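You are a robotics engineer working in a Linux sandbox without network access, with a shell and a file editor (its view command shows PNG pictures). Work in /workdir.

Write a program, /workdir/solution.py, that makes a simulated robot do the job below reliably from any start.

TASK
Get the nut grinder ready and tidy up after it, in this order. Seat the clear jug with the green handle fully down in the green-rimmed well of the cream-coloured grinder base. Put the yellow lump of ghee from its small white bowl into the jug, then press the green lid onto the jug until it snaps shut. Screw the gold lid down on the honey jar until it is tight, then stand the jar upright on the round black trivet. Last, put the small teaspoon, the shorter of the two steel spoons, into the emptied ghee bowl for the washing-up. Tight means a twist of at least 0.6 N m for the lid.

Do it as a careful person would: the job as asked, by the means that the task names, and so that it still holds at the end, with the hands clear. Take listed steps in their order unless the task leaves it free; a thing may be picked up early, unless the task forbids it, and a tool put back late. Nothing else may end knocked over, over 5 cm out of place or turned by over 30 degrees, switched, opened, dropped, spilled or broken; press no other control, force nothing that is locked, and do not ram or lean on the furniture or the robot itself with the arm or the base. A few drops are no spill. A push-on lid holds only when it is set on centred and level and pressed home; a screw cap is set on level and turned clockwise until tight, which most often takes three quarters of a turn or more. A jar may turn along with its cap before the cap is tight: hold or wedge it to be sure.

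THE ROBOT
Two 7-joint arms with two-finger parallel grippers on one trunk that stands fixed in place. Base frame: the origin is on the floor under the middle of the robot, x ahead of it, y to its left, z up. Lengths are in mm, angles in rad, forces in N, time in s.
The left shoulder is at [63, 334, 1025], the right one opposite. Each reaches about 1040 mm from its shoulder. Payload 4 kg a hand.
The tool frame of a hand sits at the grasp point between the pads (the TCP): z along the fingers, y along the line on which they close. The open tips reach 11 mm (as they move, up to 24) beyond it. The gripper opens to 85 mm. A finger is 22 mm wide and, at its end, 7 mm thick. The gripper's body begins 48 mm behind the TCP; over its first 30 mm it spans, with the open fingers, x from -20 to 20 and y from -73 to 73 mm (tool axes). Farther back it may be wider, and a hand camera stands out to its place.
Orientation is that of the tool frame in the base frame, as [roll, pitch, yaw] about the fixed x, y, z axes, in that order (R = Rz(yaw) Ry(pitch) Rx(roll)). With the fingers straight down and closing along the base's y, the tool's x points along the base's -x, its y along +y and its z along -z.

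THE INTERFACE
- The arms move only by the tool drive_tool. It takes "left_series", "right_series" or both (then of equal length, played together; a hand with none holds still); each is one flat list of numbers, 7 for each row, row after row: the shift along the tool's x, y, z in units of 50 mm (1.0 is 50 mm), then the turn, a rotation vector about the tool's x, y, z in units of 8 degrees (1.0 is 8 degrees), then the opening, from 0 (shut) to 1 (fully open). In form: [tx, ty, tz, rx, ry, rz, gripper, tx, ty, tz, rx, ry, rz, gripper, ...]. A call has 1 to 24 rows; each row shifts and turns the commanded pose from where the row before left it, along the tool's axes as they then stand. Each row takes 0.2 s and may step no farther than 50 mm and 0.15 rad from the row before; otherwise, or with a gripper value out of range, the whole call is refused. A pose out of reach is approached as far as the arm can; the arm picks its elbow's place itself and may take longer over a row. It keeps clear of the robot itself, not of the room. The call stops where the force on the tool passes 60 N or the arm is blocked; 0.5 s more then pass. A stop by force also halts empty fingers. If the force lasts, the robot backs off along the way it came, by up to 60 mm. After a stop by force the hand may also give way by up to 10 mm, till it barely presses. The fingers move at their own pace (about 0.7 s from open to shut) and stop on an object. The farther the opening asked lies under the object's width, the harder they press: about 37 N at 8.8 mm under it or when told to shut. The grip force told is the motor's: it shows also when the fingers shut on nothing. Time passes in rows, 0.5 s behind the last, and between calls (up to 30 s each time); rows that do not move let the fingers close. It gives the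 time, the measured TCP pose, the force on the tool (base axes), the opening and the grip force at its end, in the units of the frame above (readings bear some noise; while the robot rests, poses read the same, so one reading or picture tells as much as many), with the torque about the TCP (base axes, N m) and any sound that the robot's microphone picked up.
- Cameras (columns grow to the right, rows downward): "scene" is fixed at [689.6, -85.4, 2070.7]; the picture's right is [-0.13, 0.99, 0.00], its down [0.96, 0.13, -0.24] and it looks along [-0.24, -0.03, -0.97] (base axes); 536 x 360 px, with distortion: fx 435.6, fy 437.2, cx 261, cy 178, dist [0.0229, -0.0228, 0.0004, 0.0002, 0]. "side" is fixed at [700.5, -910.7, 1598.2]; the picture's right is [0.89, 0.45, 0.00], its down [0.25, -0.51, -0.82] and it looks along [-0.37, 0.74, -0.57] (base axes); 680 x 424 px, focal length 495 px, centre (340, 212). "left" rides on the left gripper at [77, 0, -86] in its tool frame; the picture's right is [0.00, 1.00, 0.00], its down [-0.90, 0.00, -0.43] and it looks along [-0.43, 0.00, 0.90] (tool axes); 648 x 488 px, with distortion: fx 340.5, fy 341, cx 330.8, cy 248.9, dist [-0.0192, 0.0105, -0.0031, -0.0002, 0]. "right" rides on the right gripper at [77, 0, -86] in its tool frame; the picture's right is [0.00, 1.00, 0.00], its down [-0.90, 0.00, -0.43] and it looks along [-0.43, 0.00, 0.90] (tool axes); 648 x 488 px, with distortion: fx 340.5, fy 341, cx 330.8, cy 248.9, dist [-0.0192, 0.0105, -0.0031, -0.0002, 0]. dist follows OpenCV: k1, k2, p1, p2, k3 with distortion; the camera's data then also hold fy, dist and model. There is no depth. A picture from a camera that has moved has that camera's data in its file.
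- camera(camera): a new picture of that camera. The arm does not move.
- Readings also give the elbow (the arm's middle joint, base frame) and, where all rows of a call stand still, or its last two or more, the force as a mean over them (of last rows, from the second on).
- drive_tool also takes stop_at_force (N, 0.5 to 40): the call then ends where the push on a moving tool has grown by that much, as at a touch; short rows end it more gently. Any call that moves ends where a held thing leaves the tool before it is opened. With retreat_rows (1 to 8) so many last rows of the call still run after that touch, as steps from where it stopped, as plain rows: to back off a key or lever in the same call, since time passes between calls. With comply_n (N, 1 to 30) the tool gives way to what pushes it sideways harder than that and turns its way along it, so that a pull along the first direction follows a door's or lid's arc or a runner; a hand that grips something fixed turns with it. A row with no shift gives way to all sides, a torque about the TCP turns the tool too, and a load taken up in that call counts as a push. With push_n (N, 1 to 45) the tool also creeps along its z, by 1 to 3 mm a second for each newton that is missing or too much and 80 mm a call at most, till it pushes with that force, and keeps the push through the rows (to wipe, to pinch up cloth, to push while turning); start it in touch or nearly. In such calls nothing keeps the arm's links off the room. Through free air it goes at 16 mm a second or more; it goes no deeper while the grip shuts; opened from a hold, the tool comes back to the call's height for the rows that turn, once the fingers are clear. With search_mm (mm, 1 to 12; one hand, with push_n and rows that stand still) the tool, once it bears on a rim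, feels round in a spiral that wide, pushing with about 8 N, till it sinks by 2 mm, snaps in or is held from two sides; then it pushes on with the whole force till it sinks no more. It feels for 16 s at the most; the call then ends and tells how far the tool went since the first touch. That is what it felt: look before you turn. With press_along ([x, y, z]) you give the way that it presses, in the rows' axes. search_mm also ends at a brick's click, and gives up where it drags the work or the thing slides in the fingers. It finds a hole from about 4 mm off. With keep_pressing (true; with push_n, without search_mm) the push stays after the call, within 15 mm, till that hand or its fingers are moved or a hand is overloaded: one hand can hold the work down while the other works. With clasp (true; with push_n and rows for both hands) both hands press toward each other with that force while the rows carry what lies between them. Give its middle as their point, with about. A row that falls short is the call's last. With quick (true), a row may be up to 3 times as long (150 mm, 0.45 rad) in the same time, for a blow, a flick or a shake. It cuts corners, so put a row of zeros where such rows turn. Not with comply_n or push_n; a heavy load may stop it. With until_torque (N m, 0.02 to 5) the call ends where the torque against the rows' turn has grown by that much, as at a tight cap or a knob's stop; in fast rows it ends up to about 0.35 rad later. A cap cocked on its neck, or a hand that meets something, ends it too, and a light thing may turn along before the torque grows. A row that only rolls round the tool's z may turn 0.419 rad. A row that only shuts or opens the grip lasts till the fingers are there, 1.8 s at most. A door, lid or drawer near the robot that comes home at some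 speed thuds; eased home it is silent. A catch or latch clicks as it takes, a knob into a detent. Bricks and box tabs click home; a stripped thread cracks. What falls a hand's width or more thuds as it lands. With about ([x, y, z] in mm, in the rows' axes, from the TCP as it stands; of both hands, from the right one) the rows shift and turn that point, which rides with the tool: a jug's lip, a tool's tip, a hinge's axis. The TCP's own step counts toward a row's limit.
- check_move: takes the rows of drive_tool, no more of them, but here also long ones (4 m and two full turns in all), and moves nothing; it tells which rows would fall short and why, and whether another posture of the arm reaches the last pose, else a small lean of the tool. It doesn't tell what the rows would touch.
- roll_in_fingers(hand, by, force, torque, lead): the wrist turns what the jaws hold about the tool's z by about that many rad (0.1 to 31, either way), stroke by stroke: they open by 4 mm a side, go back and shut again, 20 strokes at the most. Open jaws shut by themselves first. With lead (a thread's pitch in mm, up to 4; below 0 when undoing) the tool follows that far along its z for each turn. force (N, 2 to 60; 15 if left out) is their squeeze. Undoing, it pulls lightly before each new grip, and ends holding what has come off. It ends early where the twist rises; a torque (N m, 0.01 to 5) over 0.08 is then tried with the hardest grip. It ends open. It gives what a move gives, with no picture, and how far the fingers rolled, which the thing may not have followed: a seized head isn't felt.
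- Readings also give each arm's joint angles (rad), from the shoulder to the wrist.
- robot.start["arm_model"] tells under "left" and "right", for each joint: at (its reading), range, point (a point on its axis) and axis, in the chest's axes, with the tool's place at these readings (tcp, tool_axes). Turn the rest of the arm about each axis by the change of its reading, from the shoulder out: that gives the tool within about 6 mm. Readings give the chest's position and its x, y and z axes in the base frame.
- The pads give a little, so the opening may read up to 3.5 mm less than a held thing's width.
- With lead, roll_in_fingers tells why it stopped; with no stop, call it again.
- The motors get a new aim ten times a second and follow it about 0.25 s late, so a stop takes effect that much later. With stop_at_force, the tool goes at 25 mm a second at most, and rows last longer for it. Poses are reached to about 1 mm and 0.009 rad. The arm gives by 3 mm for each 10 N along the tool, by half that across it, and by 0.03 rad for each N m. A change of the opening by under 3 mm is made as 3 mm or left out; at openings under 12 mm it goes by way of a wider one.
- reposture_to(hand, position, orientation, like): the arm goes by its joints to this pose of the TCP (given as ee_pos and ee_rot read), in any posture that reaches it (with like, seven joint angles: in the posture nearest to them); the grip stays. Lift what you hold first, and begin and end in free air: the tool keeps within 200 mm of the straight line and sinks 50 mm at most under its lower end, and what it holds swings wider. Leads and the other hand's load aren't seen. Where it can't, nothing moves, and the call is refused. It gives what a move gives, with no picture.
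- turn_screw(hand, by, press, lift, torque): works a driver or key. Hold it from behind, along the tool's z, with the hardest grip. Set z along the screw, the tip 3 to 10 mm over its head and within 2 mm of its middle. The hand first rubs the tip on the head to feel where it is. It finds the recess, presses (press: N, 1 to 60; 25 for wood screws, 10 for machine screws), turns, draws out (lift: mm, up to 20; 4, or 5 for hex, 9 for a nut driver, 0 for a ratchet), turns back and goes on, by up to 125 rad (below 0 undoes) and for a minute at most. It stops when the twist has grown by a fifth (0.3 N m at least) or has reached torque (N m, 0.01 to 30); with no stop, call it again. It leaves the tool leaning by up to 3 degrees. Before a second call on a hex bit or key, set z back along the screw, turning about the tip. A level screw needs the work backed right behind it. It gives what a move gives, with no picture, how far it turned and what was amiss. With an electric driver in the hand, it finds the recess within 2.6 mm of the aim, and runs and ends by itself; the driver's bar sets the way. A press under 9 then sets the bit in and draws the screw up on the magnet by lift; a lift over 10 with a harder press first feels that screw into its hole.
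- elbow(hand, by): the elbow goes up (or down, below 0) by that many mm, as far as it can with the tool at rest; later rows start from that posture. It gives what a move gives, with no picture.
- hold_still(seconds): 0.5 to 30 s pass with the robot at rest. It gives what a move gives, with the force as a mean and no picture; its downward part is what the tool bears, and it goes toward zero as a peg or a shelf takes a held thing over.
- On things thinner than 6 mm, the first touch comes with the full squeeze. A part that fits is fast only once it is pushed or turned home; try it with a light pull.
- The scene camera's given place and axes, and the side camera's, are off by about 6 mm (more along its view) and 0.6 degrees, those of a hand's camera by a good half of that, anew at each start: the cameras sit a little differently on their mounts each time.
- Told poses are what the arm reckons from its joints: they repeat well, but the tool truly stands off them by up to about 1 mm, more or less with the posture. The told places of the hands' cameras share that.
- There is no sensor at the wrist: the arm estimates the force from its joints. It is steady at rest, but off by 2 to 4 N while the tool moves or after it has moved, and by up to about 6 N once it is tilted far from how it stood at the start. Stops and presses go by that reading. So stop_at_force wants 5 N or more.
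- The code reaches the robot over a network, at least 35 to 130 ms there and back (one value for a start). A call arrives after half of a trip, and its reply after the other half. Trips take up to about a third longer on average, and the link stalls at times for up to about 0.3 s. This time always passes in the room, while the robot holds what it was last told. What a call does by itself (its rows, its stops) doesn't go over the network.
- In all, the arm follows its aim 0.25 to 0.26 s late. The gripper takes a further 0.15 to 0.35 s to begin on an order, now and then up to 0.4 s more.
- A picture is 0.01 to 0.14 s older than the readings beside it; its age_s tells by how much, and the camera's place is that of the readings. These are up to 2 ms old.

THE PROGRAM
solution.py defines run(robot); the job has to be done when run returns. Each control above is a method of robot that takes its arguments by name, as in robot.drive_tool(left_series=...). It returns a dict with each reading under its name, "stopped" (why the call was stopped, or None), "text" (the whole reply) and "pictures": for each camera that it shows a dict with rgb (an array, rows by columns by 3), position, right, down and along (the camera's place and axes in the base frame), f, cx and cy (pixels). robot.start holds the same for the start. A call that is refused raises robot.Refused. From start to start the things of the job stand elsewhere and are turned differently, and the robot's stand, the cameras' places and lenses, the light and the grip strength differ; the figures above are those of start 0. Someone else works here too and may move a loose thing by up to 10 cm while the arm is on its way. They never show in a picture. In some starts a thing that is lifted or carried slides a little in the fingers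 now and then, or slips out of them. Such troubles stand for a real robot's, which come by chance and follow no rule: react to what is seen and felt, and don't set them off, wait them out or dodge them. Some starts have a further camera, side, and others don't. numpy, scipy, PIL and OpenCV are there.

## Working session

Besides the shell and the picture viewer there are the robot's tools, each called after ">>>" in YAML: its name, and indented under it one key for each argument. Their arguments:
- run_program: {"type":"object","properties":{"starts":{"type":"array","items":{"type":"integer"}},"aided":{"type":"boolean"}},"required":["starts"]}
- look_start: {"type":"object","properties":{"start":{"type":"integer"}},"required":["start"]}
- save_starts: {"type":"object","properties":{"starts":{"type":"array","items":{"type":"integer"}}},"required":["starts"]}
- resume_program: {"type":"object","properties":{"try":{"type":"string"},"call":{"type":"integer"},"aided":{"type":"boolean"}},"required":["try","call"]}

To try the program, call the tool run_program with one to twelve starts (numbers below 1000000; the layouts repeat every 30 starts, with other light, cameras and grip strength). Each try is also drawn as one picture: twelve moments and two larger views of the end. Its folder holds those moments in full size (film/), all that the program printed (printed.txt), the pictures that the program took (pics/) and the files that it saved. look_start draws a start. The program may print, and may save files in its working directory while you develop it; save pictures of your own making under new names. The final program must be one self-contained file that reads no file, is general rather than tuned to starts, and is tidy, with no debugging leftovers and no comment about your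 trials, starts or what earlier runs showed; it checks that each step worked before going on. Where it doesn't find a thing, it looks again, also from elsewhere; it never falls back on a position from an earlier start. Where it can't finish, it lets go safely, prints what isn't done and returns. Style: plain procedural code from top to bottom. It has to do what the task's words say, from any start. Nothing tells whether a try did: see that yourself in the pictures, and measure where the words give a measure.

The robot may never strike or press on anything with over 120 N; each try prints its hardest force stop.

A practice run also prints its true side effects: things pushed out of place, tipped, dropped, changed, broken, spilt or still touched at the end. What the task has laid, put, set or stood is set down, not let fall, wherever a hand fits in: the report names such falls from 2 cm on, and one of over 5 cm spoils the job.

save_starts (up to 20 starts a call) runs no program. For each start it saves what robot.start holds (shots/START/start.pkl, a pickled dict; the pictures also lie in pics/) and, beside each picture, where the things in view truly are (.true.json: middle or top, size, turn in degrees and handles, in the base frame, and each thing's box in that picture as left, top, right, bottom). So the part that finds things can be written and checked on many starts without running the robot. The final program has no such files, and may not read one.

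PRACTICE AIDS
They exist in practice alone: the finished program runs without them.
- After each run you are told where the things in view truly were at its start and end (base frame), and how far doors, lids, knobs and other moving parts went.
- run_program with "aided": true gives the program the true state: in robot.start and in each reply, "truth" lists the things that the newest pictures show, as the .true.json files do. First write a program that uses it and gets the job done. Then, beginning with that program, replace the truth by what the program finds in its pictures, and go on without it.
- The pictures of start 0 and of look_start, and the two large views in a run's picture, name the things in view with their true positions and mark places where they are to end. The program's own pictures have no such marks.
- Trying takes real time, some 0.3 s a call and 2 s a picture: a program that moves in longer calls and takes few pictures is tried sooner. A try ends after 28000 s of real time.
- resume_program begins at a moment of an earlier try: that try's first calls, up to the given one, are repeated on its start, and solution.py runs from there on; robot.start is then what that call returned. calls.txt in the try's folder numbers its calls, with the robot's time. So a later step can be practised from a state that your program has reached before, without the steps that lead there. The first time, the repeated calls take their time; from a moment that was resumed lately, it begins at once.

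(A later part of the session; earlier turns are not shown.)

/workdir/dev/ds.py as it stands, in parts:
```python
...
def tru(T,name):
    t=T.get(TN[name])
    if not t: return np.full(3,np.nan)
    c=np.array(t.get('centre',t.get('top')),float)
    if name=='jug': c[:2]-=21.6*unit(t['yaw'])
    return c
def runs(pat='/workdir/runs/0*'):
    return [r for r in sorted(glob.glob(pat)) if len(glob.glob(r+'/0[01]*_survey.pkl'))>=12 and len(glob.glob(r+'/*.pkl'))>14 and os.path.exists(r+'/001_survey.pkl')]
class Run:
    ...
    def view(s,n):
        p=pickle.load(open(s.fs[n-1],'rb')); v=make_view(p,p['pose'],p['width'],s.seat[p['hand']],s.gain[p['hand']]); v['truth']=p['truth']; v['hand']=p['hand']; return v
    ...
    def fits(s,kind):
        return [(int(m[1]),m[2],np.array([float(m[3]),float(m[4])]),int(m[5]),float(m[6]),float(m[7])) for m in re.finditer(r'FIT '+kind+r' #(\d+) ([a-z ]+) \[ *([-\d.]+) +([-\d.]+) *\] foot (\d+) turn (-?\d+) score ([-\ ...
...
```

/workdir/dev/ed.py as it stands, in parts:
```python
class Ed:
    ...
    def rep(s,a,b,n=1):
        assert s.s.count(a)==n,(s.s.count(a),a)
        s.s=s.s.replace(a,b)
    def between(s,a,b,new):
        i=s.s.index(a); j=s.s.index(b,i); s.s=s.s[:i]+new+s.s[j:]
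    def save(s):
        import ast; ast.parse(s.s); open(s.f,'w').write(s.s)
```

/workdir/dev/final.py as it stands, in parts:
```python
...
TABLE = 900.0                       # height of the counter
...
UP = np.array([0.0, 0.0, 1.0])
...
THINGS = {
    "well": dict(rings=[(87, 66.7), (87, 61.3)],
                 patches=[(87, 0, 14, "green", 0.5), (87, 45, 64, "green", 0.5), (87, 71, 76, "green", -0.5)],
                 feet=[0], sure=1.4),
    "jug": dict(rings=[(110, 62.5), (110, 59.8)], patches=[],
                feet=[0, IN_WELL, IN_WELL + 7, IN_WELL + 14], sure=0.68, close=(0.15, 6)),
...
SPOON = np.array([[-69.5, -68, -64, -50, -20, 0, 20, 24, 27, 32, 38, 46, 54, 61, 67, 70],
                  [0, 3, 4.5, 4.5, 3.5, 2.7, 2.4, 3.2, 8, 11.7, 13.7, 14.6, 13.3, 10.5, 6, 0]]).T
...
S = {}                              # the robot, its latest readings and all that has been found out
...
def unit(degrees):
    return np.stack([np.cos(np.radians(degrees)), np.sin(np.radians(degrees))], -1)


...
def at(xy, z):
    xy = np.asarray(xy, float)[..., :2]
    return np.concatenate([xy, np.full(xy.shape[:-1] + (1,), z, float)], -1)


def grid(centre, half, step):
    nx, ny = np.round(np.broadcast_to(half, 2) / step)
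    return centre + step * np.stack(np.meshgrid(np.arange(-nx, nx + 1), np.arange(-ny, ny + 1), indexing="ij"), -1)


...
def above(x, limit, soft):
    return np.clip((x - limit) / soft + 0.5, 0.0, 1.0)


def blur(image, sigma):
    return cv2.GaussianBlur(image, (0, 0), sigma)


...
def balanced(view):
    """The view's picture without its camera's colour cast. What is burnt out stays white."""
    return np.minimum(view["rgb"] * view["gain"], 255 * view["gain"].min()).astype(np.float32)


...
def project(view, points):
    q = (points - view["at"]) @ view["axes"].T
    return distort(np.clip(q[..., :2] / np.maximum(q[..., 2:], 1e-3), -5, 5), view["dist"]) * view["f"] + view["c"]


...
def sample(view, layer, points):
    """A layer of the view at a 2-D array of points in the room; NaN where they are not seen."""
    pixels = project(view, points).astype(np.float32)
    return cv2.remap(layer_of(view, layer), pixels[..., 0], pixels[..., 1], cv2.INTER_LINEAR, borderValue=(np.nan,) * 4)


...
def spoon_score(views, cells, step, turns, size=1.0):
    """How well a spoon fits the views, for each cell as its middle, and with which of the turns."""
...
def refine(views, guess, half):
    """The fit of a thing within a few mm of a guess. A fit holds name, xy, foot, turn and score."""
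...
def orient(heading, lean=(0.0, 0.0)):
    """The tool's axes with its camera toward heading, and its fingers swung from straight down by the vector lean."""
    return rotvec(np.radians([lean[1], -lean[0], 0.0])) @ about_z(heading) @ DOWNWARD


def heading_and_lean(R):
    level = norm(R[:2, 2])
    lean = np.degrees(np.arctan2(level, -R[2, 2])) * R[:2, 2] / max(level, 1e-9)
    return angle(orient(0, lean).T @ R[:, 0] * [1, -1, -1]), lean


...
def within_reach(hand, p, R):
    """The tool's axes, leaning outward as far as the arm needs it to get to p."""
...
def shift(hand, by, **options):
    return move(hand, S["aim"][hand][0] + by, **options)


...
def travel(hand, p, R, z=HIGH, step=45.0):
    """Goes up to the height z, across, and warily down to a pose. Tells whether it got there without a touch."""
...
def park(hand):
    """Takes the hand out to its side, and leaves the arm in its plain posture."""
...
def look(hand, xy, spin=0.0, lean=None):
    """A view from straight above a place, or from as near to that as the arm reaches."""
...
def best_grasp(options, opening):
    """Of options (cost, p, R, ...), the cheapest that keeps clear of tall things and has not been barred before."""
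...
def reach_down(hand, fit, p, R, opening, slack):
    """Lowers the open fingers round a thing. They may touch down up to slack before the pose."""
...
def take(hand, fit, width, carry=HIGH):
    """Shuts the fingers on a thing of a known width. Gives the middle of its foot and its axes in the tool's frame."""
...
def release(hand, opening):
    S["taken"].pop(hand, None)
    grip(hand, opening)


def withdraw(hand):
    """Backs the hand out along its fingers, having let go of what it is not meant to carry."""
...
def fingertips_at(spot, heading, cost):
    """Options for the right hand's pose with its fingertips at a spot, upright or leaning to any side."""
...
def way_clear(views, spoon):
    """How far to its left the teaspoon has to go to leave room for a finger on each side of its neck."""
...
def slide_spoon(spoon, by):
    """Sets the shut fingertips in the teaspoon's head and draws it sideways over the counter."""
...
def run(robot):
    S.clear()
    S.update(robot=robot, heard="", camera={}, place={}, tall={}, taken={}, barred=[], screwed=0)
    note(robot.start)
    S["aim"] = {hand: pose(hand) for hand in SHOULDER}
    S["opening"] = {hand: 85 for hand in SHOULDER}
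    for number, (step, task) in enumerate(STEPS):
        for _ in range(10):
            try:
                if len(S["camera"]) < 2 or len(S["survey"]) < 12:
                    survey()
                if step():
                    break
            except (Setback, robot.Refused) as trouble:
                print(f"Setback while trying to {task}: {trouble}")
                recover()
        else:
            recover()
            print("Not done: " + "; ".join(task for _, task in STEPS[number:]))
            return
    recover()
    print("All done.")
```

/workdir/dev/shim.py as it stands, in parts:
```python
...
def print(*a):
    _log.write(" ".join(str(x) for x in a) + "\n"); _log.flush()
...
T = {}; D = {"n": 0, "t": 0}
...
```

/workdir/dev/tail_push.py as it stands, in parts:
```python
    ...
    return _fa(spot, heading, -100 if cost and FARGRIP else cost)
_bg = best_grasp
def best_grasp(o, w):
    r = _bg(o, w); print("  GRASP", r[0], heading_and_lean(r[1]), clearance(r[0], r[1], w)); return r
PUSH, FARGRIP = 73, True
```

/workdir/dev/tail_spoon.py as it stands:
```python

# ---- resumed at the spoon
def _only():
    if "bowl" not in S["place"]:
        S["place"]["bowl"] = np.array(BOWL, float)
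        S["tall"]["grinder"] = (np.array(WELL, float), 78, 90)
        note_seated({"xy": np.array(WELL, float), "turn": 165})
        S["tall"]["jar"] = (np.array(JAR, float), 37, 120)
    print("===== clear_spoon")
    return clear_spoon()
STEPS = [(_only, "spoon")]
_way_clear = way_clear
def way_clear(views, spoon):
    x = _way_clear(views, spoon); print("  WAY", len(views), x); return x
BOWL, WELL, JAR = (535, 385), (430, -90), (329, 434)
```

```bash
cd /workdir; cp dev/final.py solution.py; grep -E "FIT|PLACES|Setback|====" runs/064_start5031/log.txt | cut -c1-150; ls runs/064_start5031/*.pkl | wc -l
```

```text
===== clear_spoon
  FIT look #13 bowl [535.  386.5] foot 0 turn 0 score 1.88 err [-0.   1.5]
  PLACES teaspoon err [415, 3, 99, 94]
  FIT look #14 teaspoon [ 727.1 -640.2] foot 0 turn 11 score 0.46 err [  23.1 -439.2]
  FIT look #15 teaspoon [ 772.8 -645.7] foot 0 turn 183 score 0.59 err [  68.8 -444.7]
  FIT look #16 teaspoon [ 707.4 -645.7] foot 0 turn -2 score 0.57 err [   3.4 -444.7]
  FIT look #17 teaspoon [ 702.9 -200.5] foot 0 turn 234 score 0.85 err [-1.1  0.5]
  FIT survey #18 teaspoon [ 703.2 -201.4] foot 0 turn 234 score 0.72 err [-0.8 -0.4]
  FIT close #18 teaspoon [ 704.5 -201.6] foot 0 turn 233 score 0.83 err [ 0.5 -0.6]
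  FIT look #19 teaspoon [ 778.8 -267.3] foot 0 turn 1 score 0.76 err [ 74.8 -66.3]
  FIT survey #20 teaspoon [ 774.9 -265. ] foot 0 turn 5 score 0.76 err [ 70.9 -64. ]
  FIT close #20 teaspoon [ 773.4 -265.6] foot 0 turn 3 score 0.73 err [ 69.4 -64.6]
  FIT look #21 teaspoon [ 703.8 -201.3] foot 0 turn 234 score 0.91 err [-0.2 -0.3]
  FIT look #22 teaspoon [ 702.9 -202. ] foot 0 turn 234 score 0.82 err [-1.1 -1. ]
  FIT survey #23 teaspoon [ 703.7 -201.3] foot 0 turn 233 score 0.80 err [-0.3 -0.3]
  FIT close #23 teaspoon [ 704.3 -201.4] foot 0 turn 233 score 0.84 err [ 0.3 -0.4]
  PLACES teaspoon err [416, 3, 818, 99]
  FIT look #36 teaspoon [ 727.5 -640.1] foot 0 turn 11 score 0.47 err [  23.5 -439.1]
  FIT look #37 teaspoon [ 773.  -645.7] foot 0 turn 182 score 0.57 err [  69.  -444.7]
  FIT look #38 teaspoon [ 707.8 -645.4] foot 0 turn -2 score 0.57 err [   3.8 -444.4]
  FIT look #39 teaspoon [ 703.2 -200.4] foot 0 turn 234 score 0.85 err [-0.8  0.6]
  FIT survey #40 teaspoon [ 703.5 -201.3] foot 0 turn 234 score 0.74 err [-0.5 -0.3]
  FIT close #40 teaspoon [ 704.2 -202.1] foot 0 turn 233 score 0.84 err [ 0.2 -1.1]
  FIT look #41 teaspoon [390.1 391.6] foot 0 turn 12 score 0.85 err [-313.9  592.6]
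  FIT look #42 teaspoon [312.  375.8] foot 0 turn 192 score 0.70 err [-392.   576.8]
  FIT look #43 teaspoon [389.4 392.8] foot 0 turn 13 score 0.65 err [-314.6  593.8]
  FIT look #44 teaspoon [ 776.  -265.6] foot 0 turn 5 score 0.82 err [ 72.  -64.6]
  FIT survey #45 teaspoon [ 775.  -265.5] foot 0 turn 5 score 0.78 err [ 71.  -64.5]
  FIT close #45 teaspoon [ 774.1 -265.5] foot 0 turn 5 score 0.74 err [ 70.1 -64.5]
Setback while trying to spoon: the teaspoon is not to be seen
===== clear_spoon
  FIT look #46 bowl [535.2 386.8] foot 0 turn 0 score 1.88 err [0.2 1.8]
  PLACES teaspoon err [416, 3, 818, 99]
  FIT look #47 teaspoon [ 728.6 -639.7] foot 0 turn 11 score 0.48 err [  24.6 -438.7]
  FIT look #48 teaspoon [ 773.1 -645.8] foot 0 turn 182 score 0.57 err [  69.1 -444.8]
  FIT look #49 teaspoon [ 707.2 -645.8] foot 0 turn -2 score 0.58 err [   3.2 -444.8]
  FIT look #50 teaspoon [ 702.8 -202. ] foot 0 turn 234 score 0.81 err [-1.2 -1. ]
  FIT survey #51 teaspoon [ 703.6 -201.1] foot 0 turn 233 score 0.77 err [-0.4 -0.1]
  FIT close #51 teaspoon [ 704.2 -201.6] foot 0 turn 233 score 0.83 err [ 0.2 -0.6]
  FIT look #52 teaspoon [390.2 391.8] foot 0 turn 13 score 0.84 err [-313.8  592.8]
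  FIT look #53 teaspoon [312.  376.2] foot 0 turn 192 score 0.72 err [-392.   577.2]
  FIT look #54 teaspoon [366.1 387.6] foot 0 turn 12 score 0.63 err [-337.9  588.6]
  FIT look #55 teaspoon [ 775.7 -265.5] foot 0 turn 3 score 0.74 err [ 71.7 -64.5]
  FIT survey #56 teaspoon [ 774.3 -265. ] foot 0 turn 5 score 0.75 err [ 70.3 -64. ]
  FIT close #56 teaspoon [ 775.9 -264.3] foot 0 turn 6 score 0.71 err [ 71.9 -63.3]
  PLACES teaspoon err [3, 818, 416, 99]
  FIT look #69 teaspoon [ 702.9 -201.8] foot 0 turn 234 score 0.84 err [-1.1 -0.8]
  FIT survey #70 teaspoon [ 703.9 -201.4] foot 0 turn 233 score 0.76 err [-0.1 -0.4]
  FIT close #70 teaspoon [ 704.6 -201.7] foot 0 turn 233 score 0.84 err [ 0.6 -0.7]
  FIT look #71 teaspoon [390.1 391.8] foot 0 turn 13 score 0.84 err [-313.9  592.8]
  FIT look #72 teaspoon [311.7 376.1] foot 0 turn 192 score 0.71 err [-392.3  577.1]
  FIT look #73 teaspoon [329.  379.6] foot 0 turn 192 score 0.65 err [-375.   580.6]
  FIT look #74 teaspoon [ 728.8 -640.3] foot 0 turn 11 score 0.49 err [  24.8 -439.3]
  FIT look #75 teaspoon [ 773.6 -645.9] foot 0 turn 182 score 0.58 err [  69.6 -444.9]
  FIT look #76 teaspoon [ 705.  -645.2] foot 0 turn -2 score 0.56 err [   1.  -444.2]
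  FIT look #77 teaspoon [ 775.  -264.8] foot 0 turn 5 score 0.81 err [ 71.  -63.8]
  FIT survey #78 teaspoon [ 773.9 -265.2] foot 0 turn 3 score 0.76 err [ 69.9 -64.2]
  FIT close #78 teaspoon [ 773.7 -265.8] foot 0 turn 6 score 0.71 err [ 69.7 -64.8]
Setback while trying to spoon: the teaspoon is not to be seen
78
```

```bash
cd /workdir/dev; cat > s1.py <<'E'
from ds import *
import multiprocessing as mp
orig=F.colour_maps
def variant(kind):
    def cm(view):
        m=orig(view)
        if kind==0: return m
        rgb=balanced(view); g=blur(rgb,1.0)[...,1]+4
        med=cv2.medianBlur(np.uint8(np.clip(g,0,255)),{1:61,2:41,3:61,4:61}[kind]).astype(np.float32)
        d=above(abs(np.log(g/np.maximum(med,1))),{1:0.12,2:0.12,3:0.2,4:0.12}[kind],0.1)
        if kind==4: m['steel']=np.maximum(m['steel'],above(med,110,30))*d
        else: m['steel']=m['steel']*d
        return m
    return cm
def job(a):
    d,kind=a
    F.colour_maps=variant(kind)
    R=Run(d); out=[]
    for k in ('look','close'):
      for n,name,xy,foot,turn,score in R.fits(k):
        if name!='teaspoon': continue
        v=R.view(n); t=tru(v['truth'],'teaspoon')
        f=refine([v],{'name':name,'xy':xy,'foot':0,'turn':turn},4)
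        out.append((d[-12:],n,k,norm(xy-t[:2])<8,score,f['score'],v['at'][2]))
    return out
if __name__=='__main__':
    cv2.setNumThreads(1)
    ds=runs()
    print(len(ds))
    with mp.Pool(os.cpu_count()) as P:
        for kind in range(5):
            o=sum(P.map(job,[(d,kind) for d in ds]),[])
            sc=[x for x in o if '5031' in x[0]]; ot=[x for x in o if '5031' not in x[0]]
            tl=np.array([x[5] for x in ot if x[3] and x[6]>1230]); tc=np.array([x[5] for x in ot if x[3] and x[6]<=1230])
            print(kind,'look',len(tl),np.percentile(tl,[0,5,50]),'close',len(tc),np.percentile(tc,[0,5,50]),'false',np.sort([x[5] for x in ot if not x[3]])[-4:])
            print('   scale true',np.sort([x[5] for x in sc if x[3]]),'false',np.sort([x[5] for x in sc if not x[3]])[-8:])
E
nproc; time python3 s1.py
```

```text
2
41
0 look 53 [0.94 1.07 1.32] close 82 [0.77 0.89 1.2 ] false [0.53 0.54 0.56 0.57]
   scale true [0.82 0.82 0.83 0.83 0.84 0.84 0.84 0.85 0.85 0.85 0.92] false [0.74 0.77 0.79 0.82 0.83 0.84 0.84 0.85]
1 look 53 [0.93 1.09 1.34] close 82 [0.76 0.87 1.12] false [0.56 0.56 0.58 0.6 ]
   scale true [1.06 1.06 1.06 1.07 1.07 1.07 1.07 1.08 1.09 1.09 1.09] false [0.75 0.79 0.8  0.84 0.84 0.85 0.85 0.86]
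2 look 53 [0.91 1.08 1.34] close 82 [0.73 0.81 1.08] false [0.57 0.57 0.58 0.6 ]
   scale true [1.05 1.05 1.05 1.06 1.06 1.06 1.07 1.08 1.09 1.09 1.09] false [0.76 0.77 0.79 0.79 0.79 0.81 0.85 0.86]
3 look 53 [0.9  1.09 1.34] close 82 [0.75 0.85 1.08] false [0.57 0.57 0.59 0.6 ]
   scale true [1.05 1.05 1.05 1.06 1.06 1.06 1.06 1.08 1.09 1.1  1.11] false [0.75 0.79 0.8  0.83 0.84 0.85 0.85 0.86]
4 look 53 [0.93 1.09 1.34] close 82 [0.75 0.89 1.13] false [0.56 0.56 0.58 0.6 ]
   scale true [1.02 1.03 1.03 1.04 1.04 1.04 1.06 1.06 1.07 1.07 1.08] false [0.75 0.79 0.8  0.84 0.84 0.85 0.85 0.86]
real	5m0.629s
user	6m52.711s
sys	1m13.024s
```

```bash
cd /workdir/dev; cat > s2.py <<'E'
from ds import *
R=Run('/workdir/runs/064_start5031')
ims=[]
for n,name,xy,foot,turn,score in R.fits('look'):
    if n in (17,41,44):
        v=R.view(n); im=np.ascontiguousarray(v['rgb'][...,::-1])
        o=np.concatenate([SPOON, SPOON[-2:0:-1]*[1,-1]])@np.array([unit(turn),unit(turn+90)])+xy
        cv2.polylines(im,[np.int32(project(v,at(o,TABLE+11)))],True,(0,255,0),1); ims.append(im)
cv2.imwrite('/tmp/m.png',np.hstack(ims))
E
python3 s2.py
```

```text
(no output)
```

View /tmp/m.png

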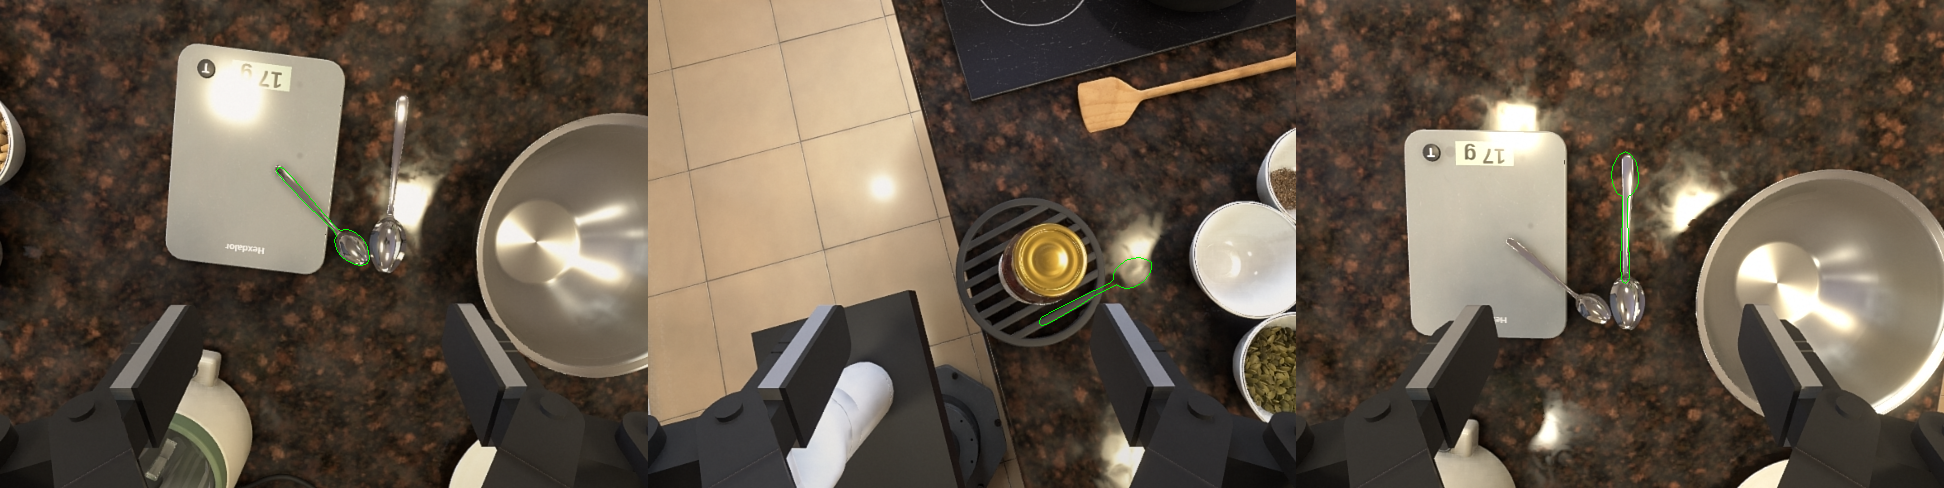

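```bash
cd /workdir/dev; cat > ed12.py <<'E'
from ed import Ed
e=Ed()
e.rep('''    return {"yellow": np.maximum(yellow, burnt_out),''',
'''    stands_out = above(abs(np.log(g / cv2.medianBlur(np.uint8(np.minimum(g, 255)), 61))), 0.12, 0.1)
    return {"yellow": np.maximum(yellow, burnt_out),''')
e.rep('''above(-warmth, -0.36, 0.2) * above(b, 62, 40),''','''above(-warmth, -0.36, 0.2) * above(b, 62, 40) * stands_out,''')
e.rep('''def spoon_score(views, cells, step, turns, size=1.0):
    """How well a spoon fits the views, for each cell as its middle, and with which of the turns."""
    points = at(cells, TABLE + 11 * size)''','''def spoon_score(views, cells, step, foot, turns, size=1.0):
    """How well a spoon fits the views, for each cell as its middle, and with which of the turns."""
    points = at(cells, TABLE + foot + 11 * size)''')
e.rep("spoon_score(views, cells, 0.7, turn + np.arange(-3, 4))","spoon_score(views, cells, 0.7, foot, turn + np.arange(-3, 4))")
e.rep("spoon_score(views, cells, step, np.arange(0, 360, 4))","spoon_score(views, cells, step, foot, np.arange(0, 360, 4))")
e.rep('''        longer, _ = spoon_score(views, grid(fit["xy"], 135, 1.0), 1.0, fit["turn"] + np.arange(-4, 5, 2), LONG_SPOON)
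''','''        turns = fit["turn"] + np.array([-4, -2, 0, 2, 4, 176, 178, 180, 182, 184])
        longer, _ = spoon_score(views, grid(fit["xy"], 140, 1.0), 1.0, 0, turns, LONG_SPOON)
''')
e.between('def way_clear(views, spoon):','def slide_spoon(spoon, by):','''def spoon_surroundings(views, spoon):
    """Places along and across the teaspoon, and whether a pale or green thing is there beside it."""
    cells = grid(np.zeros(2), (72, 80), 1.5)
    points = at(spoon["xy"] + cells @ unit(spoon["turn"] + np.array([0, 90])), TABLE + 15)
    bare = np.any([sample(view, "white", points) + sample(view, "green", points) < 0.5 for view in views], 0)
    x, y = np.moveaxis(cells, -1, 0)
    beside = abs(y) > np.interp(x, *SPOON.T) + 4
    return x, y, cv2.morphologyEx(np.uint8(~bare & beside), cv2.MORPH_OPEN, np.ones((3, 3))) > 0


def room_left(x, y, things, far, by=0):
    """The room to spare round the teaspoon and the fingers that take it at far, if it lay by to its left."""
    needed = np.where(abs(x - far) < 15, 30, np.interp(x, *SPOON.T))
    return np.min((abs(y) - by * np.sign(y) - needed)[things], initial=8)


def lies_on_top(x, y, things, far):
    """Whether the teaspoon at far lies on a thing that has room for both fingertips."""
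    return things[(abs(x - far) < 11) & (abs(abs(y) - 18) < 5)].mean() > 0.9


''')
e.between('''    by = way_clear(spoon["views"], spoon)
''','''    foot, axes = take("right", spoon, (1.5, 14))''','''    around = spoon_surroundings(spoon["views"], spoon)
    if room_left(*around, SPOON_GRIPS[0]) <= 0:
        # A glare looks like a thing in the way, but does not stay put in a second view.
        around = spoon_surroundings([*spoon["views"], look("right", spoon["xy"] - 100 * along)], spoon)
    on_top = [far for far in SPOON_GRIPS if lies_on_top(*around, far)]
    grips = on_top + [far for far in SPOON_GRIPS if room_left(*around, far) > 0]
    if not grips:
        slide_spoon(spoon, max(range(-40, 41, 5), key=lambda by: room_left(*around, SPOON_GRIPS[0], by) - abs(by) / 10))
        return False
    options = [option for far in grips for option in
               fingertips_at(at(spoon["xy"] + far * along, TABLE + 2.5), spoon["turn"] + 180, 2 * abs(far))]
    if on_top or lies_on_top(*around, 46):
        spoon = {**spoon, "foot": 12, "close": (0.1, 12)}
    reach_down("right", spoon, *best_grasp(options, 28), 28, slack=24 if on_top else 8)
''')
e.rep('''LONG_SPOON = 1.35 ''','''SPOON_GRIPS = [5, -25, -45]         # places along it at which it may be taken, the best first
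LONG_SPOON = 1.35 ''')
e.rep('''    least, offset = THINGS[fit["name"]]["close"]
    now''','''    least, offset = fit.get("close", THINGS[fit["name"]]["close"])
    now''')
e.save()
E
cat ed.py; python3 ed12.py; diff final_v7.py final.py | head -150
```

```text
class Ed:
    def __init__(s,f='/workdir/dev/final.py'): s.f=f; s.s=open(f).read()
    def rep(s,a,b,n=1):
        assert s.s.count(a)==n,(s.s.count(a),a)
        s.s=s.s.replace(a,b)
    def between(s,a,b,new):
        i=s.s.index(a); j=s.s.index(b,i); s.s=s.s[:i]+new+s.s[j:]
    def save(s):
        import ast; ast.parse(s.s); open(s.f,'w').write(s.s)
56a57
> SPOON_GRIPS = [5, -25, -45]         # places along it at which it may be taken, the best first
133a135
>     stands_out = above(abs(np.log(g / cv2.medianBlur(np.uint8(np.minimum(g, 255)), 61))), 0.12, 0.1)
140c142
<             "steel": above(-abs(tint), -0.17, 0.1) * above(-warmth, -0.36, 0.2) * above(b, 62, 40),
---
>             "steel": above(-abs(tint), -0.17, 0.1) * above(-warmth, -0.36, 0.2) * above(b, 62, 40) * stands_out,
354c356
< def spoon_score(views, cells, step, turns, size=1.0):
---
> def spoon_score(views, cells, step, foot, turns, size=1.0):
356c358
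<     points = at(cells, TABLE + 11 * size)
---
>     points = at(cells, TABLE + foot + 11 * size)
373c375
<         score, turns = (layer[inner] for layer in spoon_score(views, cells, 0.7, turn + np.arange(-3, 4)))
---
>         score, turns = (layer[inner] for layer in spoon_score(views, cells, 0.7, foot, turn + np.arange(-3, 4)))
390c392,393
<         longer, _ = spoon_score(views, grid(fit["xy"], 135, 1.0), 1.0, fit["turn"] + np.arange(-4, 5, 2), LONG_SPOON)
---
>         turns = fit["turn"] + np.array([-4, -2, 0, 2, 4, 176, 178, 180, 182, 184])
>         longer, _ = spoon_score(views, grid(fit["xy"], 140, 1.0), 1.0, 0, turns, LONG_SPOON)
402c405
<             score, turns = spoon_score(views, cells, step, np.arange(0, 360, 4))
---
>             score, turns = spoon_score(views, cells, step, foot, np.arange(0, 360, 4))
781c784
<     least, offset = THINGS[fit["name"]]["close"]
---
>     least, offset = fit.get("close", THINGS[fit["name"]]["close"])
1248,1249c1251,1252
< def way_clear(views, spoon):
<     """How far to its left the teaspoon has to go to leave room for a finger on each side of its neck."""
---
> def spoon_surroundings(views, spoon):
>     """Places along and across the teaspoon, and whether a pale or green thing is there beside it."""
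1254,1258c1257,1269
<     width = np.interp(x, *SPOON.T)
<     things = cv2.morphologyEx(np.uint8(~bare & (abs(y) > width + 4)), cv2.MORPH_OPEN, np.ones((3, 3))) > 0
<     needed = np.where(abs(x - 5) < 15, 30, width)
<     spare = {by: np.min((abs(y) - by * np.sign(y) - needed)[things], initial=8) for by in range(-40, 41, 5)}
<     return 0 if spare[0] > 0 else max(spare, key=lambda by: spare[by] - 0.1 * abs(by))
---
>     beside = abs(y) > np.interp(x, *SPOON.T) + 4
>     return x, y, cv2.morphologyEx(np.uint8(~bare & beside), cv2.MORPH_OPEN, np.ones((3, 3))) > 0
> 
> 
> def room_left(x, y, things, far, by=0):
>     """The room to spare round the teaspoon and the fingers that take it at far, if it lay by to its left."""
>     needed = np.where(abs(x - far) < 15, 30, np.interp(x, *SPOON.T))
>     return np.min((abs(y) - by * np.sign(y) - needed)[things], initial=8)
> 
> 
> def lies_on_top(x, y, things, far):
>     """Whether the teaspoon at far lies on a thing that has room for both fingertips."""
>     return things[(abs(x - far) < 11) & (abs(abs(y) - 18) < 5)].mean() > 0.9
1286,1287c1297,1298
<     by = way_clear(spoon["views"], spoon)
<     if by:
---
>     around = spoon_surroundings(spoon["views"], spoon)
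>     if room_left(*around, SPOON_GRIPS[0]) <= 0:
1289,1291c1300,1304
<         by = way_clear([*spoon["views"], look("right", spoon["xy"] - 100 * along)], spoon)
<     if by:
<         slide_spoon(spoon, by)
---
>         around = spoon_surroundings([*spoon["views"], look("right", spoon["xy"] - 100 * along)], spoon)
>     on_top = [far for far in SPOON_GRIPS if lies_on_top(*around, far)]
>     grips = on_top + [far for far in SPOON_GRIPS if room_left(*around, far) > 0]
>     if not grips:
>         slide_spoon(spoon, max(range(-40, 41, 5), key=lambda by: room_left(*around, SPOON_GRIPS[0], by) - abs(by) / 10))
1293,1295c1306,1310
<     options = [option for far, cost in ((5, 0), (-25, 60))
<                for option in fingertips_at(at(spoon["xy"] + far * along, TABLE + 2.5), spoon["turn"] + 180, cost)]
<     reach_down("right", spoon, *best_grasp(options, 28), 28, slack=8)
---
>     options = [option for far in grips for option in
>                fingertips_at(at(spoon["xy"] + far * along, TABLE + 2.5), spoon["turn"] + 180, 2 * abs(far))]
>     if on_top or lies_on_top(*around, 46):
>         spoon = {**spoon, "foot": 12, "close": (0.1, 12)}
>     reach_down("right", spoon, *best_grasp(options, 28), 28, slack=24 if on_top else 8)
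```

```bash
cd /workdir; python3 - <<'E'
s=open('dev/tail_spoon.py').read()
i=s.index('_way_clear = way_clear'); j=s.index('BOWL, WELL')
s=s[:i]+'''_bg = best_grasp
def best_grasp(o, w):
    r = _bg(o, w); print("  GRASP", len(o), r[0], heading_and_lean(r[1]), T.get("teaspoon")); return r
'''+s[j:]
open('dev/tail_spoon.py','w').write(s)
E
cat > dev/tail_place.py <<'E'

class Placed(Exception): pass
_ob = over_bowl
def over_bowl(bowl, tip):
    if not PLACES: return _ob(bowl, tip)
    x, y, turn, drop = PLACES.pop(0)
    print("  PLACING", x, y, turn, drop)
    R = orient(turn + 180)
    p = at(np.array([x, y]) + 57 * unit(turn), 0) - R @ tip
    p = at(p, TABLE + 44 + drop)
    travel("right", p, within_reach("right", p, R), z=TABLE + 130)
    release("right", 30); withdraw("right"); park("right")
    S["place"]["teaspoon"] = np.array([x, y], float)
    raise Placed
_only1 = _only
def _only():
    while True:
        try: return _only1()
        except Placed: pass
STEPS = [(_only, "spoon")]
E
(cat dev/final.py dev/shim.py dev/tail_spoon.py dev/tail_place.py; echo "PLACES=[(710,-110,90,2),(700,-215,90,2),(640,-150,10,2),(690,-205,250,2),(700,-195,180,2)]") > solution.py
```

```text
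(no output)
```

>>> resume_program:
  try: "056_start5031"
  call: 408
  aided: true

```text
start 5031: the program ran to its end; ended at 1209 s after 207 calls; force stops 0; side effects: none; picture: runs/065_start5031/film.png
truly, at the start (base frame, mm): grinder jug middle [520.0, -278.0, 955.0], turned 90.0 degrees; grinder well top [430.0, -90.0, 973.0], turned 90.0 degrees; ghee lump middle [534.0, 386.0, 919.0]; honey jar middle [314.0, 265.0, 948.0], turned -26.0 degrees; trivet middle [328.0, 434.0, 909.0], turned -168.0 degrees; teaspoon middle [580.0, -130.0, 907.0], turned 90.0 degrees; ghee bowl middle [535.0, 385.0, 925.0], turned 90.0 degrees; lid middle [410.0, 210.0, 907.0], turned 90.0 degrees; nut grinder middle [443.0, -90.0, 944.0], turned 90.0 degrees; nut grinder plug middle [337.0, -280.0, 978.0], turned 90.0 degrees; pulse key middle [519.0, -90.0, 931.0], slid to -0.0 (shut 0.0, open 2.0); nut grinder cord middle [372.0, -228.0, 910.0]; pumpkin seed bowl middle [540.0, 269.0, 925.0], turned 90.0 degrees; cashew bowl middle [596.0, 168.0, 925.0], turned 90.0 degrees; date middle [624.0, 279.0, 947.0], turned 87.0 degrees; date middle [607.0, 313.0, 941.0], turned 90.0 degrees
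truly, at the end (base frame, mm): grinder jug middle [410.0, -83.0, 1029.0], turned 162.0 degrees; honey jar middle [329.0, 434.0, 966.0], turned -27.0 degrees; trivet middle [328.0, 434.0, 909.0], turned -168.0 degrees; teaspoon middle [734.0, -234.0, 907.0], turned -164.0 degrees; ghee bowl middle [535.0, 385.0, 925.0], turned 90.0 degrees; lid middle [329.0, 434.0, 1011.0], turned 131.0 degrees; nut grinder plug middle [337.0, -280.0, 978.0], turned 90.0 degrees; side plate middle [430.0, -500.0, 910.0], turned 90.0 degrees; nut grinder cord middle [372.0, -228.0, 910.0]; pumpkin seed bowl middle [540.0, 269.0, 925.0], turned 90.0 degrees; date middle [607.0, 313.0, 941.0], turned 90.0 degrees; grinder lid middle [430.0, -90.0, 1093.0], turned 88.0 degrees; wooden spatula middle [590.0, 595.0, 906.0], turned 178.0 degrees; cardamom bowl middle [636.0, 442.0, 925.0], turned 90.0 degrees; date middle [629.0, 348.0, 937.0], turned 35.0 degrees; date middle [624.0, 279.0, 947.0], turned 87.0 degrees
truly, parts that move: pulse key slides from 0 (shut) to 2 (open) mm: -0 at the start, -0 to -0 on the way, -0 at the end; kitchen scale tare button slides from 0 (shut) to 2 (open) mm: -0 at the start, -0 to -0 on the way, -0 at the end
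```

```bash
cd /workdir; cp dev/final_v7.py solution.py; grep -E "FIT|PLAC|Setback|====|GRASP|Not done|All done" runs/065_start5031/log.txt | grep -v bowl | sed -e "s/'size.*'yaw'/yaw/" -e "s/, 'foot_top.*//" | cut -c1-190 | head -70
```

```text
===== clear_spoon
  PLACES teaspoon err [2, 415, 393]
  FIT look #14 teaspoon [ 703.3 -201.5] foot 0 turn 233 score 1.07 err [-0.7 -0.5]
  GRASP 34 [ 717.2 -181.8  925.5] (np.float64(53.00000000000001), array([2.9, 0.7])) {'name': 'teaspoon', 'centre': [704.0, -201.0, 917.0], yaw: -126.0, 'tilt': 12
  FIT close #16 teaspoon [ 706.9 -196.7] foot 12 turn 233 score 0.71 err [2.9 4.3]
  FIT close #17 teaspoon [ 707.8 -196.7] foot 12 turn 234 score 0.63 err [3.8 4.3]
Setback while trying to spoon: the fingers missed the teaspoon
===== clear_spoon
  FIT look #19 teaspoon [ 703.8 -201.6] foot 0 turn 225 score 1.07 err [-0.2 -0.6]
  GRASP 34 [ 720.3 -184.1  925.5] (np.float64(44.99999999999998), array([2.9, 0.6])) {'name': 'teaspoon', 'centre': [704.0, -201.0, 917.0], yaw: -135.0, 'tilt': 12
  FIT close #21 teaspoon [ 708.7 -196.7] foot 12 turn 225 score 0.71 err [4.7 4.3]
  FIT close #22 teaspoon [ 708.6 -197.3] foot 12 turn 227 score 0.60 err [4.6 3.7]
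Setback while trying to spoon: the fingers missed the teaspoon
===== clear_spoon
  FIT look #24 teaspoon [ 709.  -207.4] foot 0 turn 220 score 1.09 err [ 0.  -0.4]
  GRASP 17 [ 740.8 -179.1  925.3] (np.float64(39.99999999999999), array([6.8, 1.5])) {'name': 'teaspoon', 'centre': [709.0, -207.0, 917.0], yaw: -139.0, 'tilt': 11
  FIT close #26 teaspoon [ 713.2 -203.9] foot 12 turn 221 score 0.70 err [4.2 3.1]
  FIT close #27 teaspoon [ 714.7 -202.6] foot 12 turn 221 score 0.75 err [5.7 4.4]
Setback while trying to spoon: the fingers missed the teaspoon
===== clear_spoon
  FIT look #29 teaspoon [ 706.8 -204.4] foot 0 turn 227 score 1.10 err [-1.2  0.6]
  GRASP 34 [ 722.6 -186.4  925.5] (np.float64(47.000000000000014), array([2.9, 0.6])) {'name': 'teaspoon', 'centre': [708.0, -205.0, 917.0], yaw: -133.0, 'tilt': 12
  FIT close #31 teaspoon [ 711.1 -200.4] foot 12 turn 226 score 0.70 err [3.1 4.6]
  FIT close #32 teaspoon [ 712.4 -199.6] foot 12 turn 227 score 0.66 err [4.4 4.4]
Setback while trying to spoon: the fingers missed the teaspoon
===== clear_spoon
  FIT look #34 teaspoon [ 708.1 -204.5] foot 0 turn 225 score 1.11 err [0.1 0.5]
  GRASP 34 [ 724.2 -187.2  925.4] (np.float64(45.0), array([3.9, 0.8])) {'name': 'teaspoon', 'centre': [708.0, -205.0, 917.0], yaw: -135.0, 'tilt': 11
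  FIT close #36 teaspoon [ 712.  -200.8] foot 12 turn 225 score 0.70 err [4.  4.2]
  FIT close #37 teaspoon [ 712.8 -200.2] foot 12 turn 226 score 0.63 err [4.8 4.8]
Setback while trying to spoon: the fingers missed the teaspoon
===== clear_spoon
  FIT look #39 teaspoon [ 713.  -210.2] foot 0 turn 220 score 1.10 err [-1.  -0.2]
  GRASP 17 [ 744.4 -182.   925.3] (np.float64(40.0), array([7.8, 1.7])) {'name': 'teaspoon', 'centre': [714.0, -210.0, 917.0], yaw: -140.0, 'tilt': 11
  FIT close #41 teaspoon [ 718.  -206.1] foot 12 turn 219 score 0.65 err [4.  3.9]
  FIT close #42 teaspoon [ 718.5 -206. ] foot 12 turn 220 score 0.79 err [4.5 4. ]
Setback while trying to spoon: the fingers missed the teaspoon
===== clear_spoon
  FIT look #44 teaspoon [ 714.6 -210.3] foot 0 turn 209 score 1.08 err [-0.4  0.7]
  GRASP 34 [ 674.4 -232.6  929. ] (np.float64(-61.0), array([0., 0.])) {'name': 'teaspoon', 'centre': [715.0, -211.0, 916.0], yaw: -151.0, 'tilt': 11
  FIT close #46 teaspoon [ 712.7 -207. ] foot 0 turn 212 score 0.75 err [-2.3  4. ]
===== clear_spoon
  FIT look #48 teaspoon [ 721.9 -218.4] foot 0 turn 206 score 0.94 err [-0.1 -1.4]
  FIT survey #49 teaspoon [ 721.7 -218.1] foot 0 turn 206 score 0.97 err [-0.3 -1.1]
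  FIT close #49 teaspoon [ 721.6 -218. ] foot 0 turn 206 score 1.00 err [-0.4 -1. ]
  GRASP 34 [ 680.4 -238.3  929. ] (np.float64(-64.0), array([0., 0.])) {'name': 'teaspoon', 'centre': [722.0, -217.0, 916.0], yaw: -154.0, 'tilt': 17
  FIT close #51 teaspoon [ 720.3 -214.5] foot 0 turn 209 score 0.89 err [-1.7  2.5]
===== clear_spoon
  FIT look #53 teaspoon [ 724.7 -221. ] foot 0 turn 205 score 1.06 err [-0.3 -1. ]
  GRASP 34 [ 683.1 -240.5  929. ] (np.float64(-64.99999999999999), array([0., 0.])) {'name': 'teaspoon', 'centre': [725.0, -220.0, 916.0], yaw: -156.0, 'tilt': 17
  FIT close #55 teaspoon [ 723.5 -217. ] foot 0 turn 208 score 0.94 err [-1.5  3. ]
===== clear_spoon
  FIT look #57 teaspoon [ 729.3 -224.9] foot 0 turn 201 score 1.18 err [0.3 0.1]
  GRASP 34 [ 686.3 -241.3  929. ] (np.float64(-69.0), array([0., 0.])) {'name': 'teaspoon', 'centre': [729.0, -225.0, 915.0], yaw: -160.0, 'tilt': 17
  FIT close #59 teaspoon [ 728.5 -222. ] foot 0 turn 203 score 1.01 err [-0.5  3. ]
Not done: spoon
```

```bash
cd /workdir; grep -n -m1 -B12 -A6 "fingers missed" runs/065_start5031/log.txt | cut -c1-200; cd dev; cat > s3.py <<'E'
from ds import *
R=Run(sys.argv[1]); ims=[]
for n in map(int,sys.argv[2:]):
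    im=np.ascontiguousarray(R.view(n)['rgb'][...,::-1]); cv2.putText(im,str(n),(5,20),0,0.7,(0,255,255),2); ims.append(im)
while len(ims)%3: ims.append(0*ims[0])
cv2.imwrite('/tmp/m.png',np.vstack([np.hstack(ims[i:i+3]) for i in range(0,len(ims),3)]))
E
python3 s3.py /workdir/runs/065_start5031 16 17 27
```

```text
21-  PLACES teaspoon err [2, 415, 393]
22-851.4 r n9 [663.0, -210.9, 1173.3] F[-1.8, -1.1, -0.7] w85.2 f0.1 tw-0.05 J[0.2, 0.5, 0.1, 0.8, -0.1, 1.5, 0.0] 
23-  FIT look #14 teaspoon [ 703.3 -201.5] foot 0 turn 233 score 1.07 err [-0.7 -0.5]
24-855.9 r n3 [714.3, -135.5, 1171.5] F[-2.2, -0.7, -1.0] w85.2 f0.0 tw-0.03 J[0.3, 0.7, 0.1, 0.5, -0.1, 1.6, 0.0] 
25-  GRASP 34 [ 717.2 -181.8  925.5] (np.float64(53.00000000000001), array([2.9, 0.7])) {'name': 'teaspoon', 'centre': [704.0, -201.0, 917.0], 'size': [140.0, 29.0, 14.0], 'yaw': -126.0, 'tilt': 12, '
26-857.9 r n5 [717.3, -182.7, 1164.7] F[-1.7, 0.8, -0.7] w27.6 f0.1 tw-0.01 J[0.2, 0.7, -0.0, 0.5, 0.0, 1.6, 0.7] 
27-865.9 r n10 [717.5, -181.4, 981.0] F[-2.0, -1.4, 0.5] w27.6 f0.0 tw0.05 J[0.2, 1.0, -0.0, 0.5, 0.0, 1.6, 0.7] 
28-  FIT close #16 teaspoon [ 706.9 -196.7] foot 12 turn 233 score 0.71 err [2.9 4.3]
29-869.1 r n12 [717.3, -181.8, 942.2] F[-1.4, -0.3, 2.0] w27.6 f0.1 tw0.12 J[0.2, 1.0, -0.0, 0.7, 0.0, 1.5, 0.7] ['stopped in row 11 (right hand): the force on the tool changed by as much as was asked
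30-869.9 r n1 [717.3, -181.6, 943.2] F[-1.2, -0.2, 1.1] w27.6 f0.0 tw0.01 J[0.2, 1.0, -0.0, 0.7, 0.0, 1.5, 0.7] 
31-  FIT close #17 teaspoon [ 707.8 -196.7] foot 12 turn 234 score 0.63 err [3.8 4.3]
32-871.8 r n1 [717.4, -181.7, 944.6] F[0.1, -0.8, 3.0] w0.0 f22.0 tw0.01 J[0.2, 1.0, -0.0, 0.7, 0.0, 1.5, 0.7] 
33:Setback while trying to spoon: the fingers missed the teaspoon
34-873.0 r n1 [717.3, -181.6, 943.5] F[0.0, -1.2, 2.3] w12.0 f0.6 tw0.04 J[0.2, 1.0, -0.0, 0.7, 0.0, 1.5, 0.7] 
35-874.2 r n3 [713.9, -182.3, 1003.0] F[-0.9, -0.4, -0.3] w12.0 f0.0 tw0.01 J[0.2, 0.9, -0.0, 0.5, 0.0, 1.6, 0.7] 
36-875.6 r n4 [713.7, -182.1, 1165.2] F[-2.0, -0.7, -1.0] w12.0 f0.0 tw-0.05 J[0.2, 0.7, -0.0, 0.5, 0.0, 1.6, 0.7] 
37-879.0 r n13 [349.3, -459.0, 1199.8] F[-0.3, -0.3, 0.7] w12.0 f0.0 tw-0.05 J[-0.2, 0.0, 0.3, 1.4, -0.0, 1.8, 0.0] 
38-===== clear_spoon
39-880.6 l n5 [492.5, 380.4, 1172.5] F[-1.2, 0.3, 0.1] w85.2 f0.1 tw-0.02 J[-0.1, 0.0, 0.1, 1.5, -0.0, 1.3, 0.0] 
```

View /tmp/m.png

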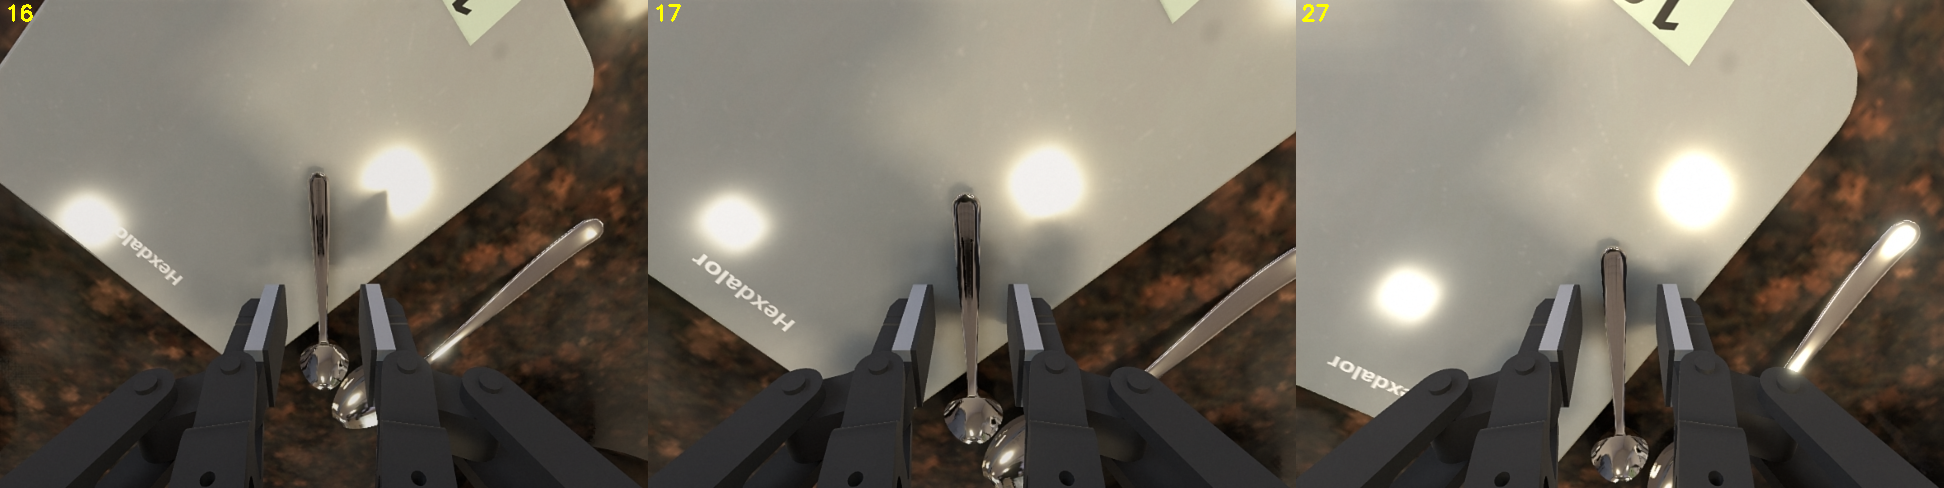

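```bash
cd /workdir/dev; python3 - <<'E'
from ed import Ed
e=Ed()
e.rep('''slack=24 if on_top else 8)
''','''slack=24 if on_top else 8)
    if on_top:
        # The thin handle may lie flat there, so the fingertips have to slide on the surface.
        shift("right", -3 * UP)
''')
e.save()
E
cd ..; (cat dev/final.py dev/shim.py dev/tail_spoon.py dev/tail_place.py; echo "PLACES=[(710,-110,90,2),(700,-215,90,2),(640,-150,10,2),(690,-205,250,2),(700,-195,180,2)]") | sed 's/for _ in range(10):/for _ in range(5):/' > solution.py
cat > sp.sh <<'E'
grep -E "FIT|PLAC|Setback|GRASP|Not done|All done|AREA.* [1-9]" $1/log.txt | grep -v bowl | sed -e "s/'size.*'yaw'/yaw/" -e "s/, 'foot_top.*//" -e "s/np.float64//" -e "s/{'name': 'teaspoon', 'centre'://" -e "s/teaspoon //" -e "s/\(\.[0-9]\)[0-9]\{5,\}/\1/" | cut -c1-150
E
```

```text
(no output)
```

>>> resume_program:
  try: "056_start5031"
  call: 408
  aided: true

```text
start 5031: the program ran to its end; ended at 1492 s after 303 calls; force stops 0; side effects: none; picture: runs/066_start5031/film.png
truly, at the start (base frame, mm): grinder jug middle [520.0, -278.0, 955.0], turned 90.0 degrees; grinder well top [430.0, -90.0, 973.0], turned 90.0 degrees; ghee lump middle [534.0, 386.0, 919.0]; honey jar middle [314.0, 265.0, 948.0], turned -26.0 degrees; trivet middle [328.0, 434.0, 909.0], turned -168.0 degrees; teaspoon middle [580.0, -130.0, 907.0], turned 90.0 degrees; ghee bowl middle [535.0, 385.0, 925.0], turned 90.0 degrees; lid middle [410.0, 210.0, 907.0], turned 90.0 degrees; nut grinder middle [443.0, -90.0, 944.0], turned 90.0 degrees; nut grinder plug middle [337.0, -280.0, 978.0], turned 90.0 degrees; pulse key middle [519.0, -90.0, 931.0], slid to -0.0 (shut 0.0, open 2.0); nut grinder cord middle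 [372.0, -228.0, 910.0]; pumpkin seed bowl middle [540.0, 269.0, 925.0], turned 90.0 degrees; cashew bowl middle [596.0, 168.0, 925.0], turned 90.0 degrees; date middle [624.0, 279.0, 947.0], turned 87.0 degrees; date middle [607.0, 313.0, 941.0], turned 90.0 degrees
truly, at the end (base frame, mm): grinder jug middle [410.0, -83.0, 1029.0], turned 162.0 degrees; honey jar middle [329.0, 434.0, 966.0], turned -27.0 degrees; trivet middle [328.0, 434.0, 909.0], turned -168.0 degrees; teaspoon middle [712.0, -108.0, 925.0], turned 89.0 degrees; ghee bowl middle [535.0, 385.0, 925.0], turned 90.0 degrees; lid middle [329.0, 434.0, 1011.0], turned 131.0 degrees; nut grinder plug middle [337.0, -280.0, 978.0], turned 90.0 degrees; side plate middle [430.0, -500.0, 910.0], turned 90.0 degrees; nut grinder cord middle [372.0, -228.0, 910.0]; pumpkin seed bowl middle [540.0, 269.0, 925.0], turned 90.0 degrees; date middle [607.0, 313.0, 941.0], turned 90.0 degrees; grinder lid middle [430.0, -90.0, 1093.0], turned 88.0 degrees; cardamom bowl middle [636.0, 442.0, 925.0], turned 90.0 degrees; wooden spatula middle [590.0, 595.0, 906.0], turned 178.0 degrees; date middle [629.0, 348.0, 937.0], turned 35.0 degrees; date middle [624.0, 279.0, 947.0], turned 87.0 degrees
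truly, parts that move: pulse key slides from 0 (shut) to 2 (open) mm: -0 at the start, -0 to -0 on the way, -0 at the end; kitchen scale tare button slides from 0 (shut) to 2 (open) mm: -0 at the start, -0 to -0 on the way, -0 at the end
```

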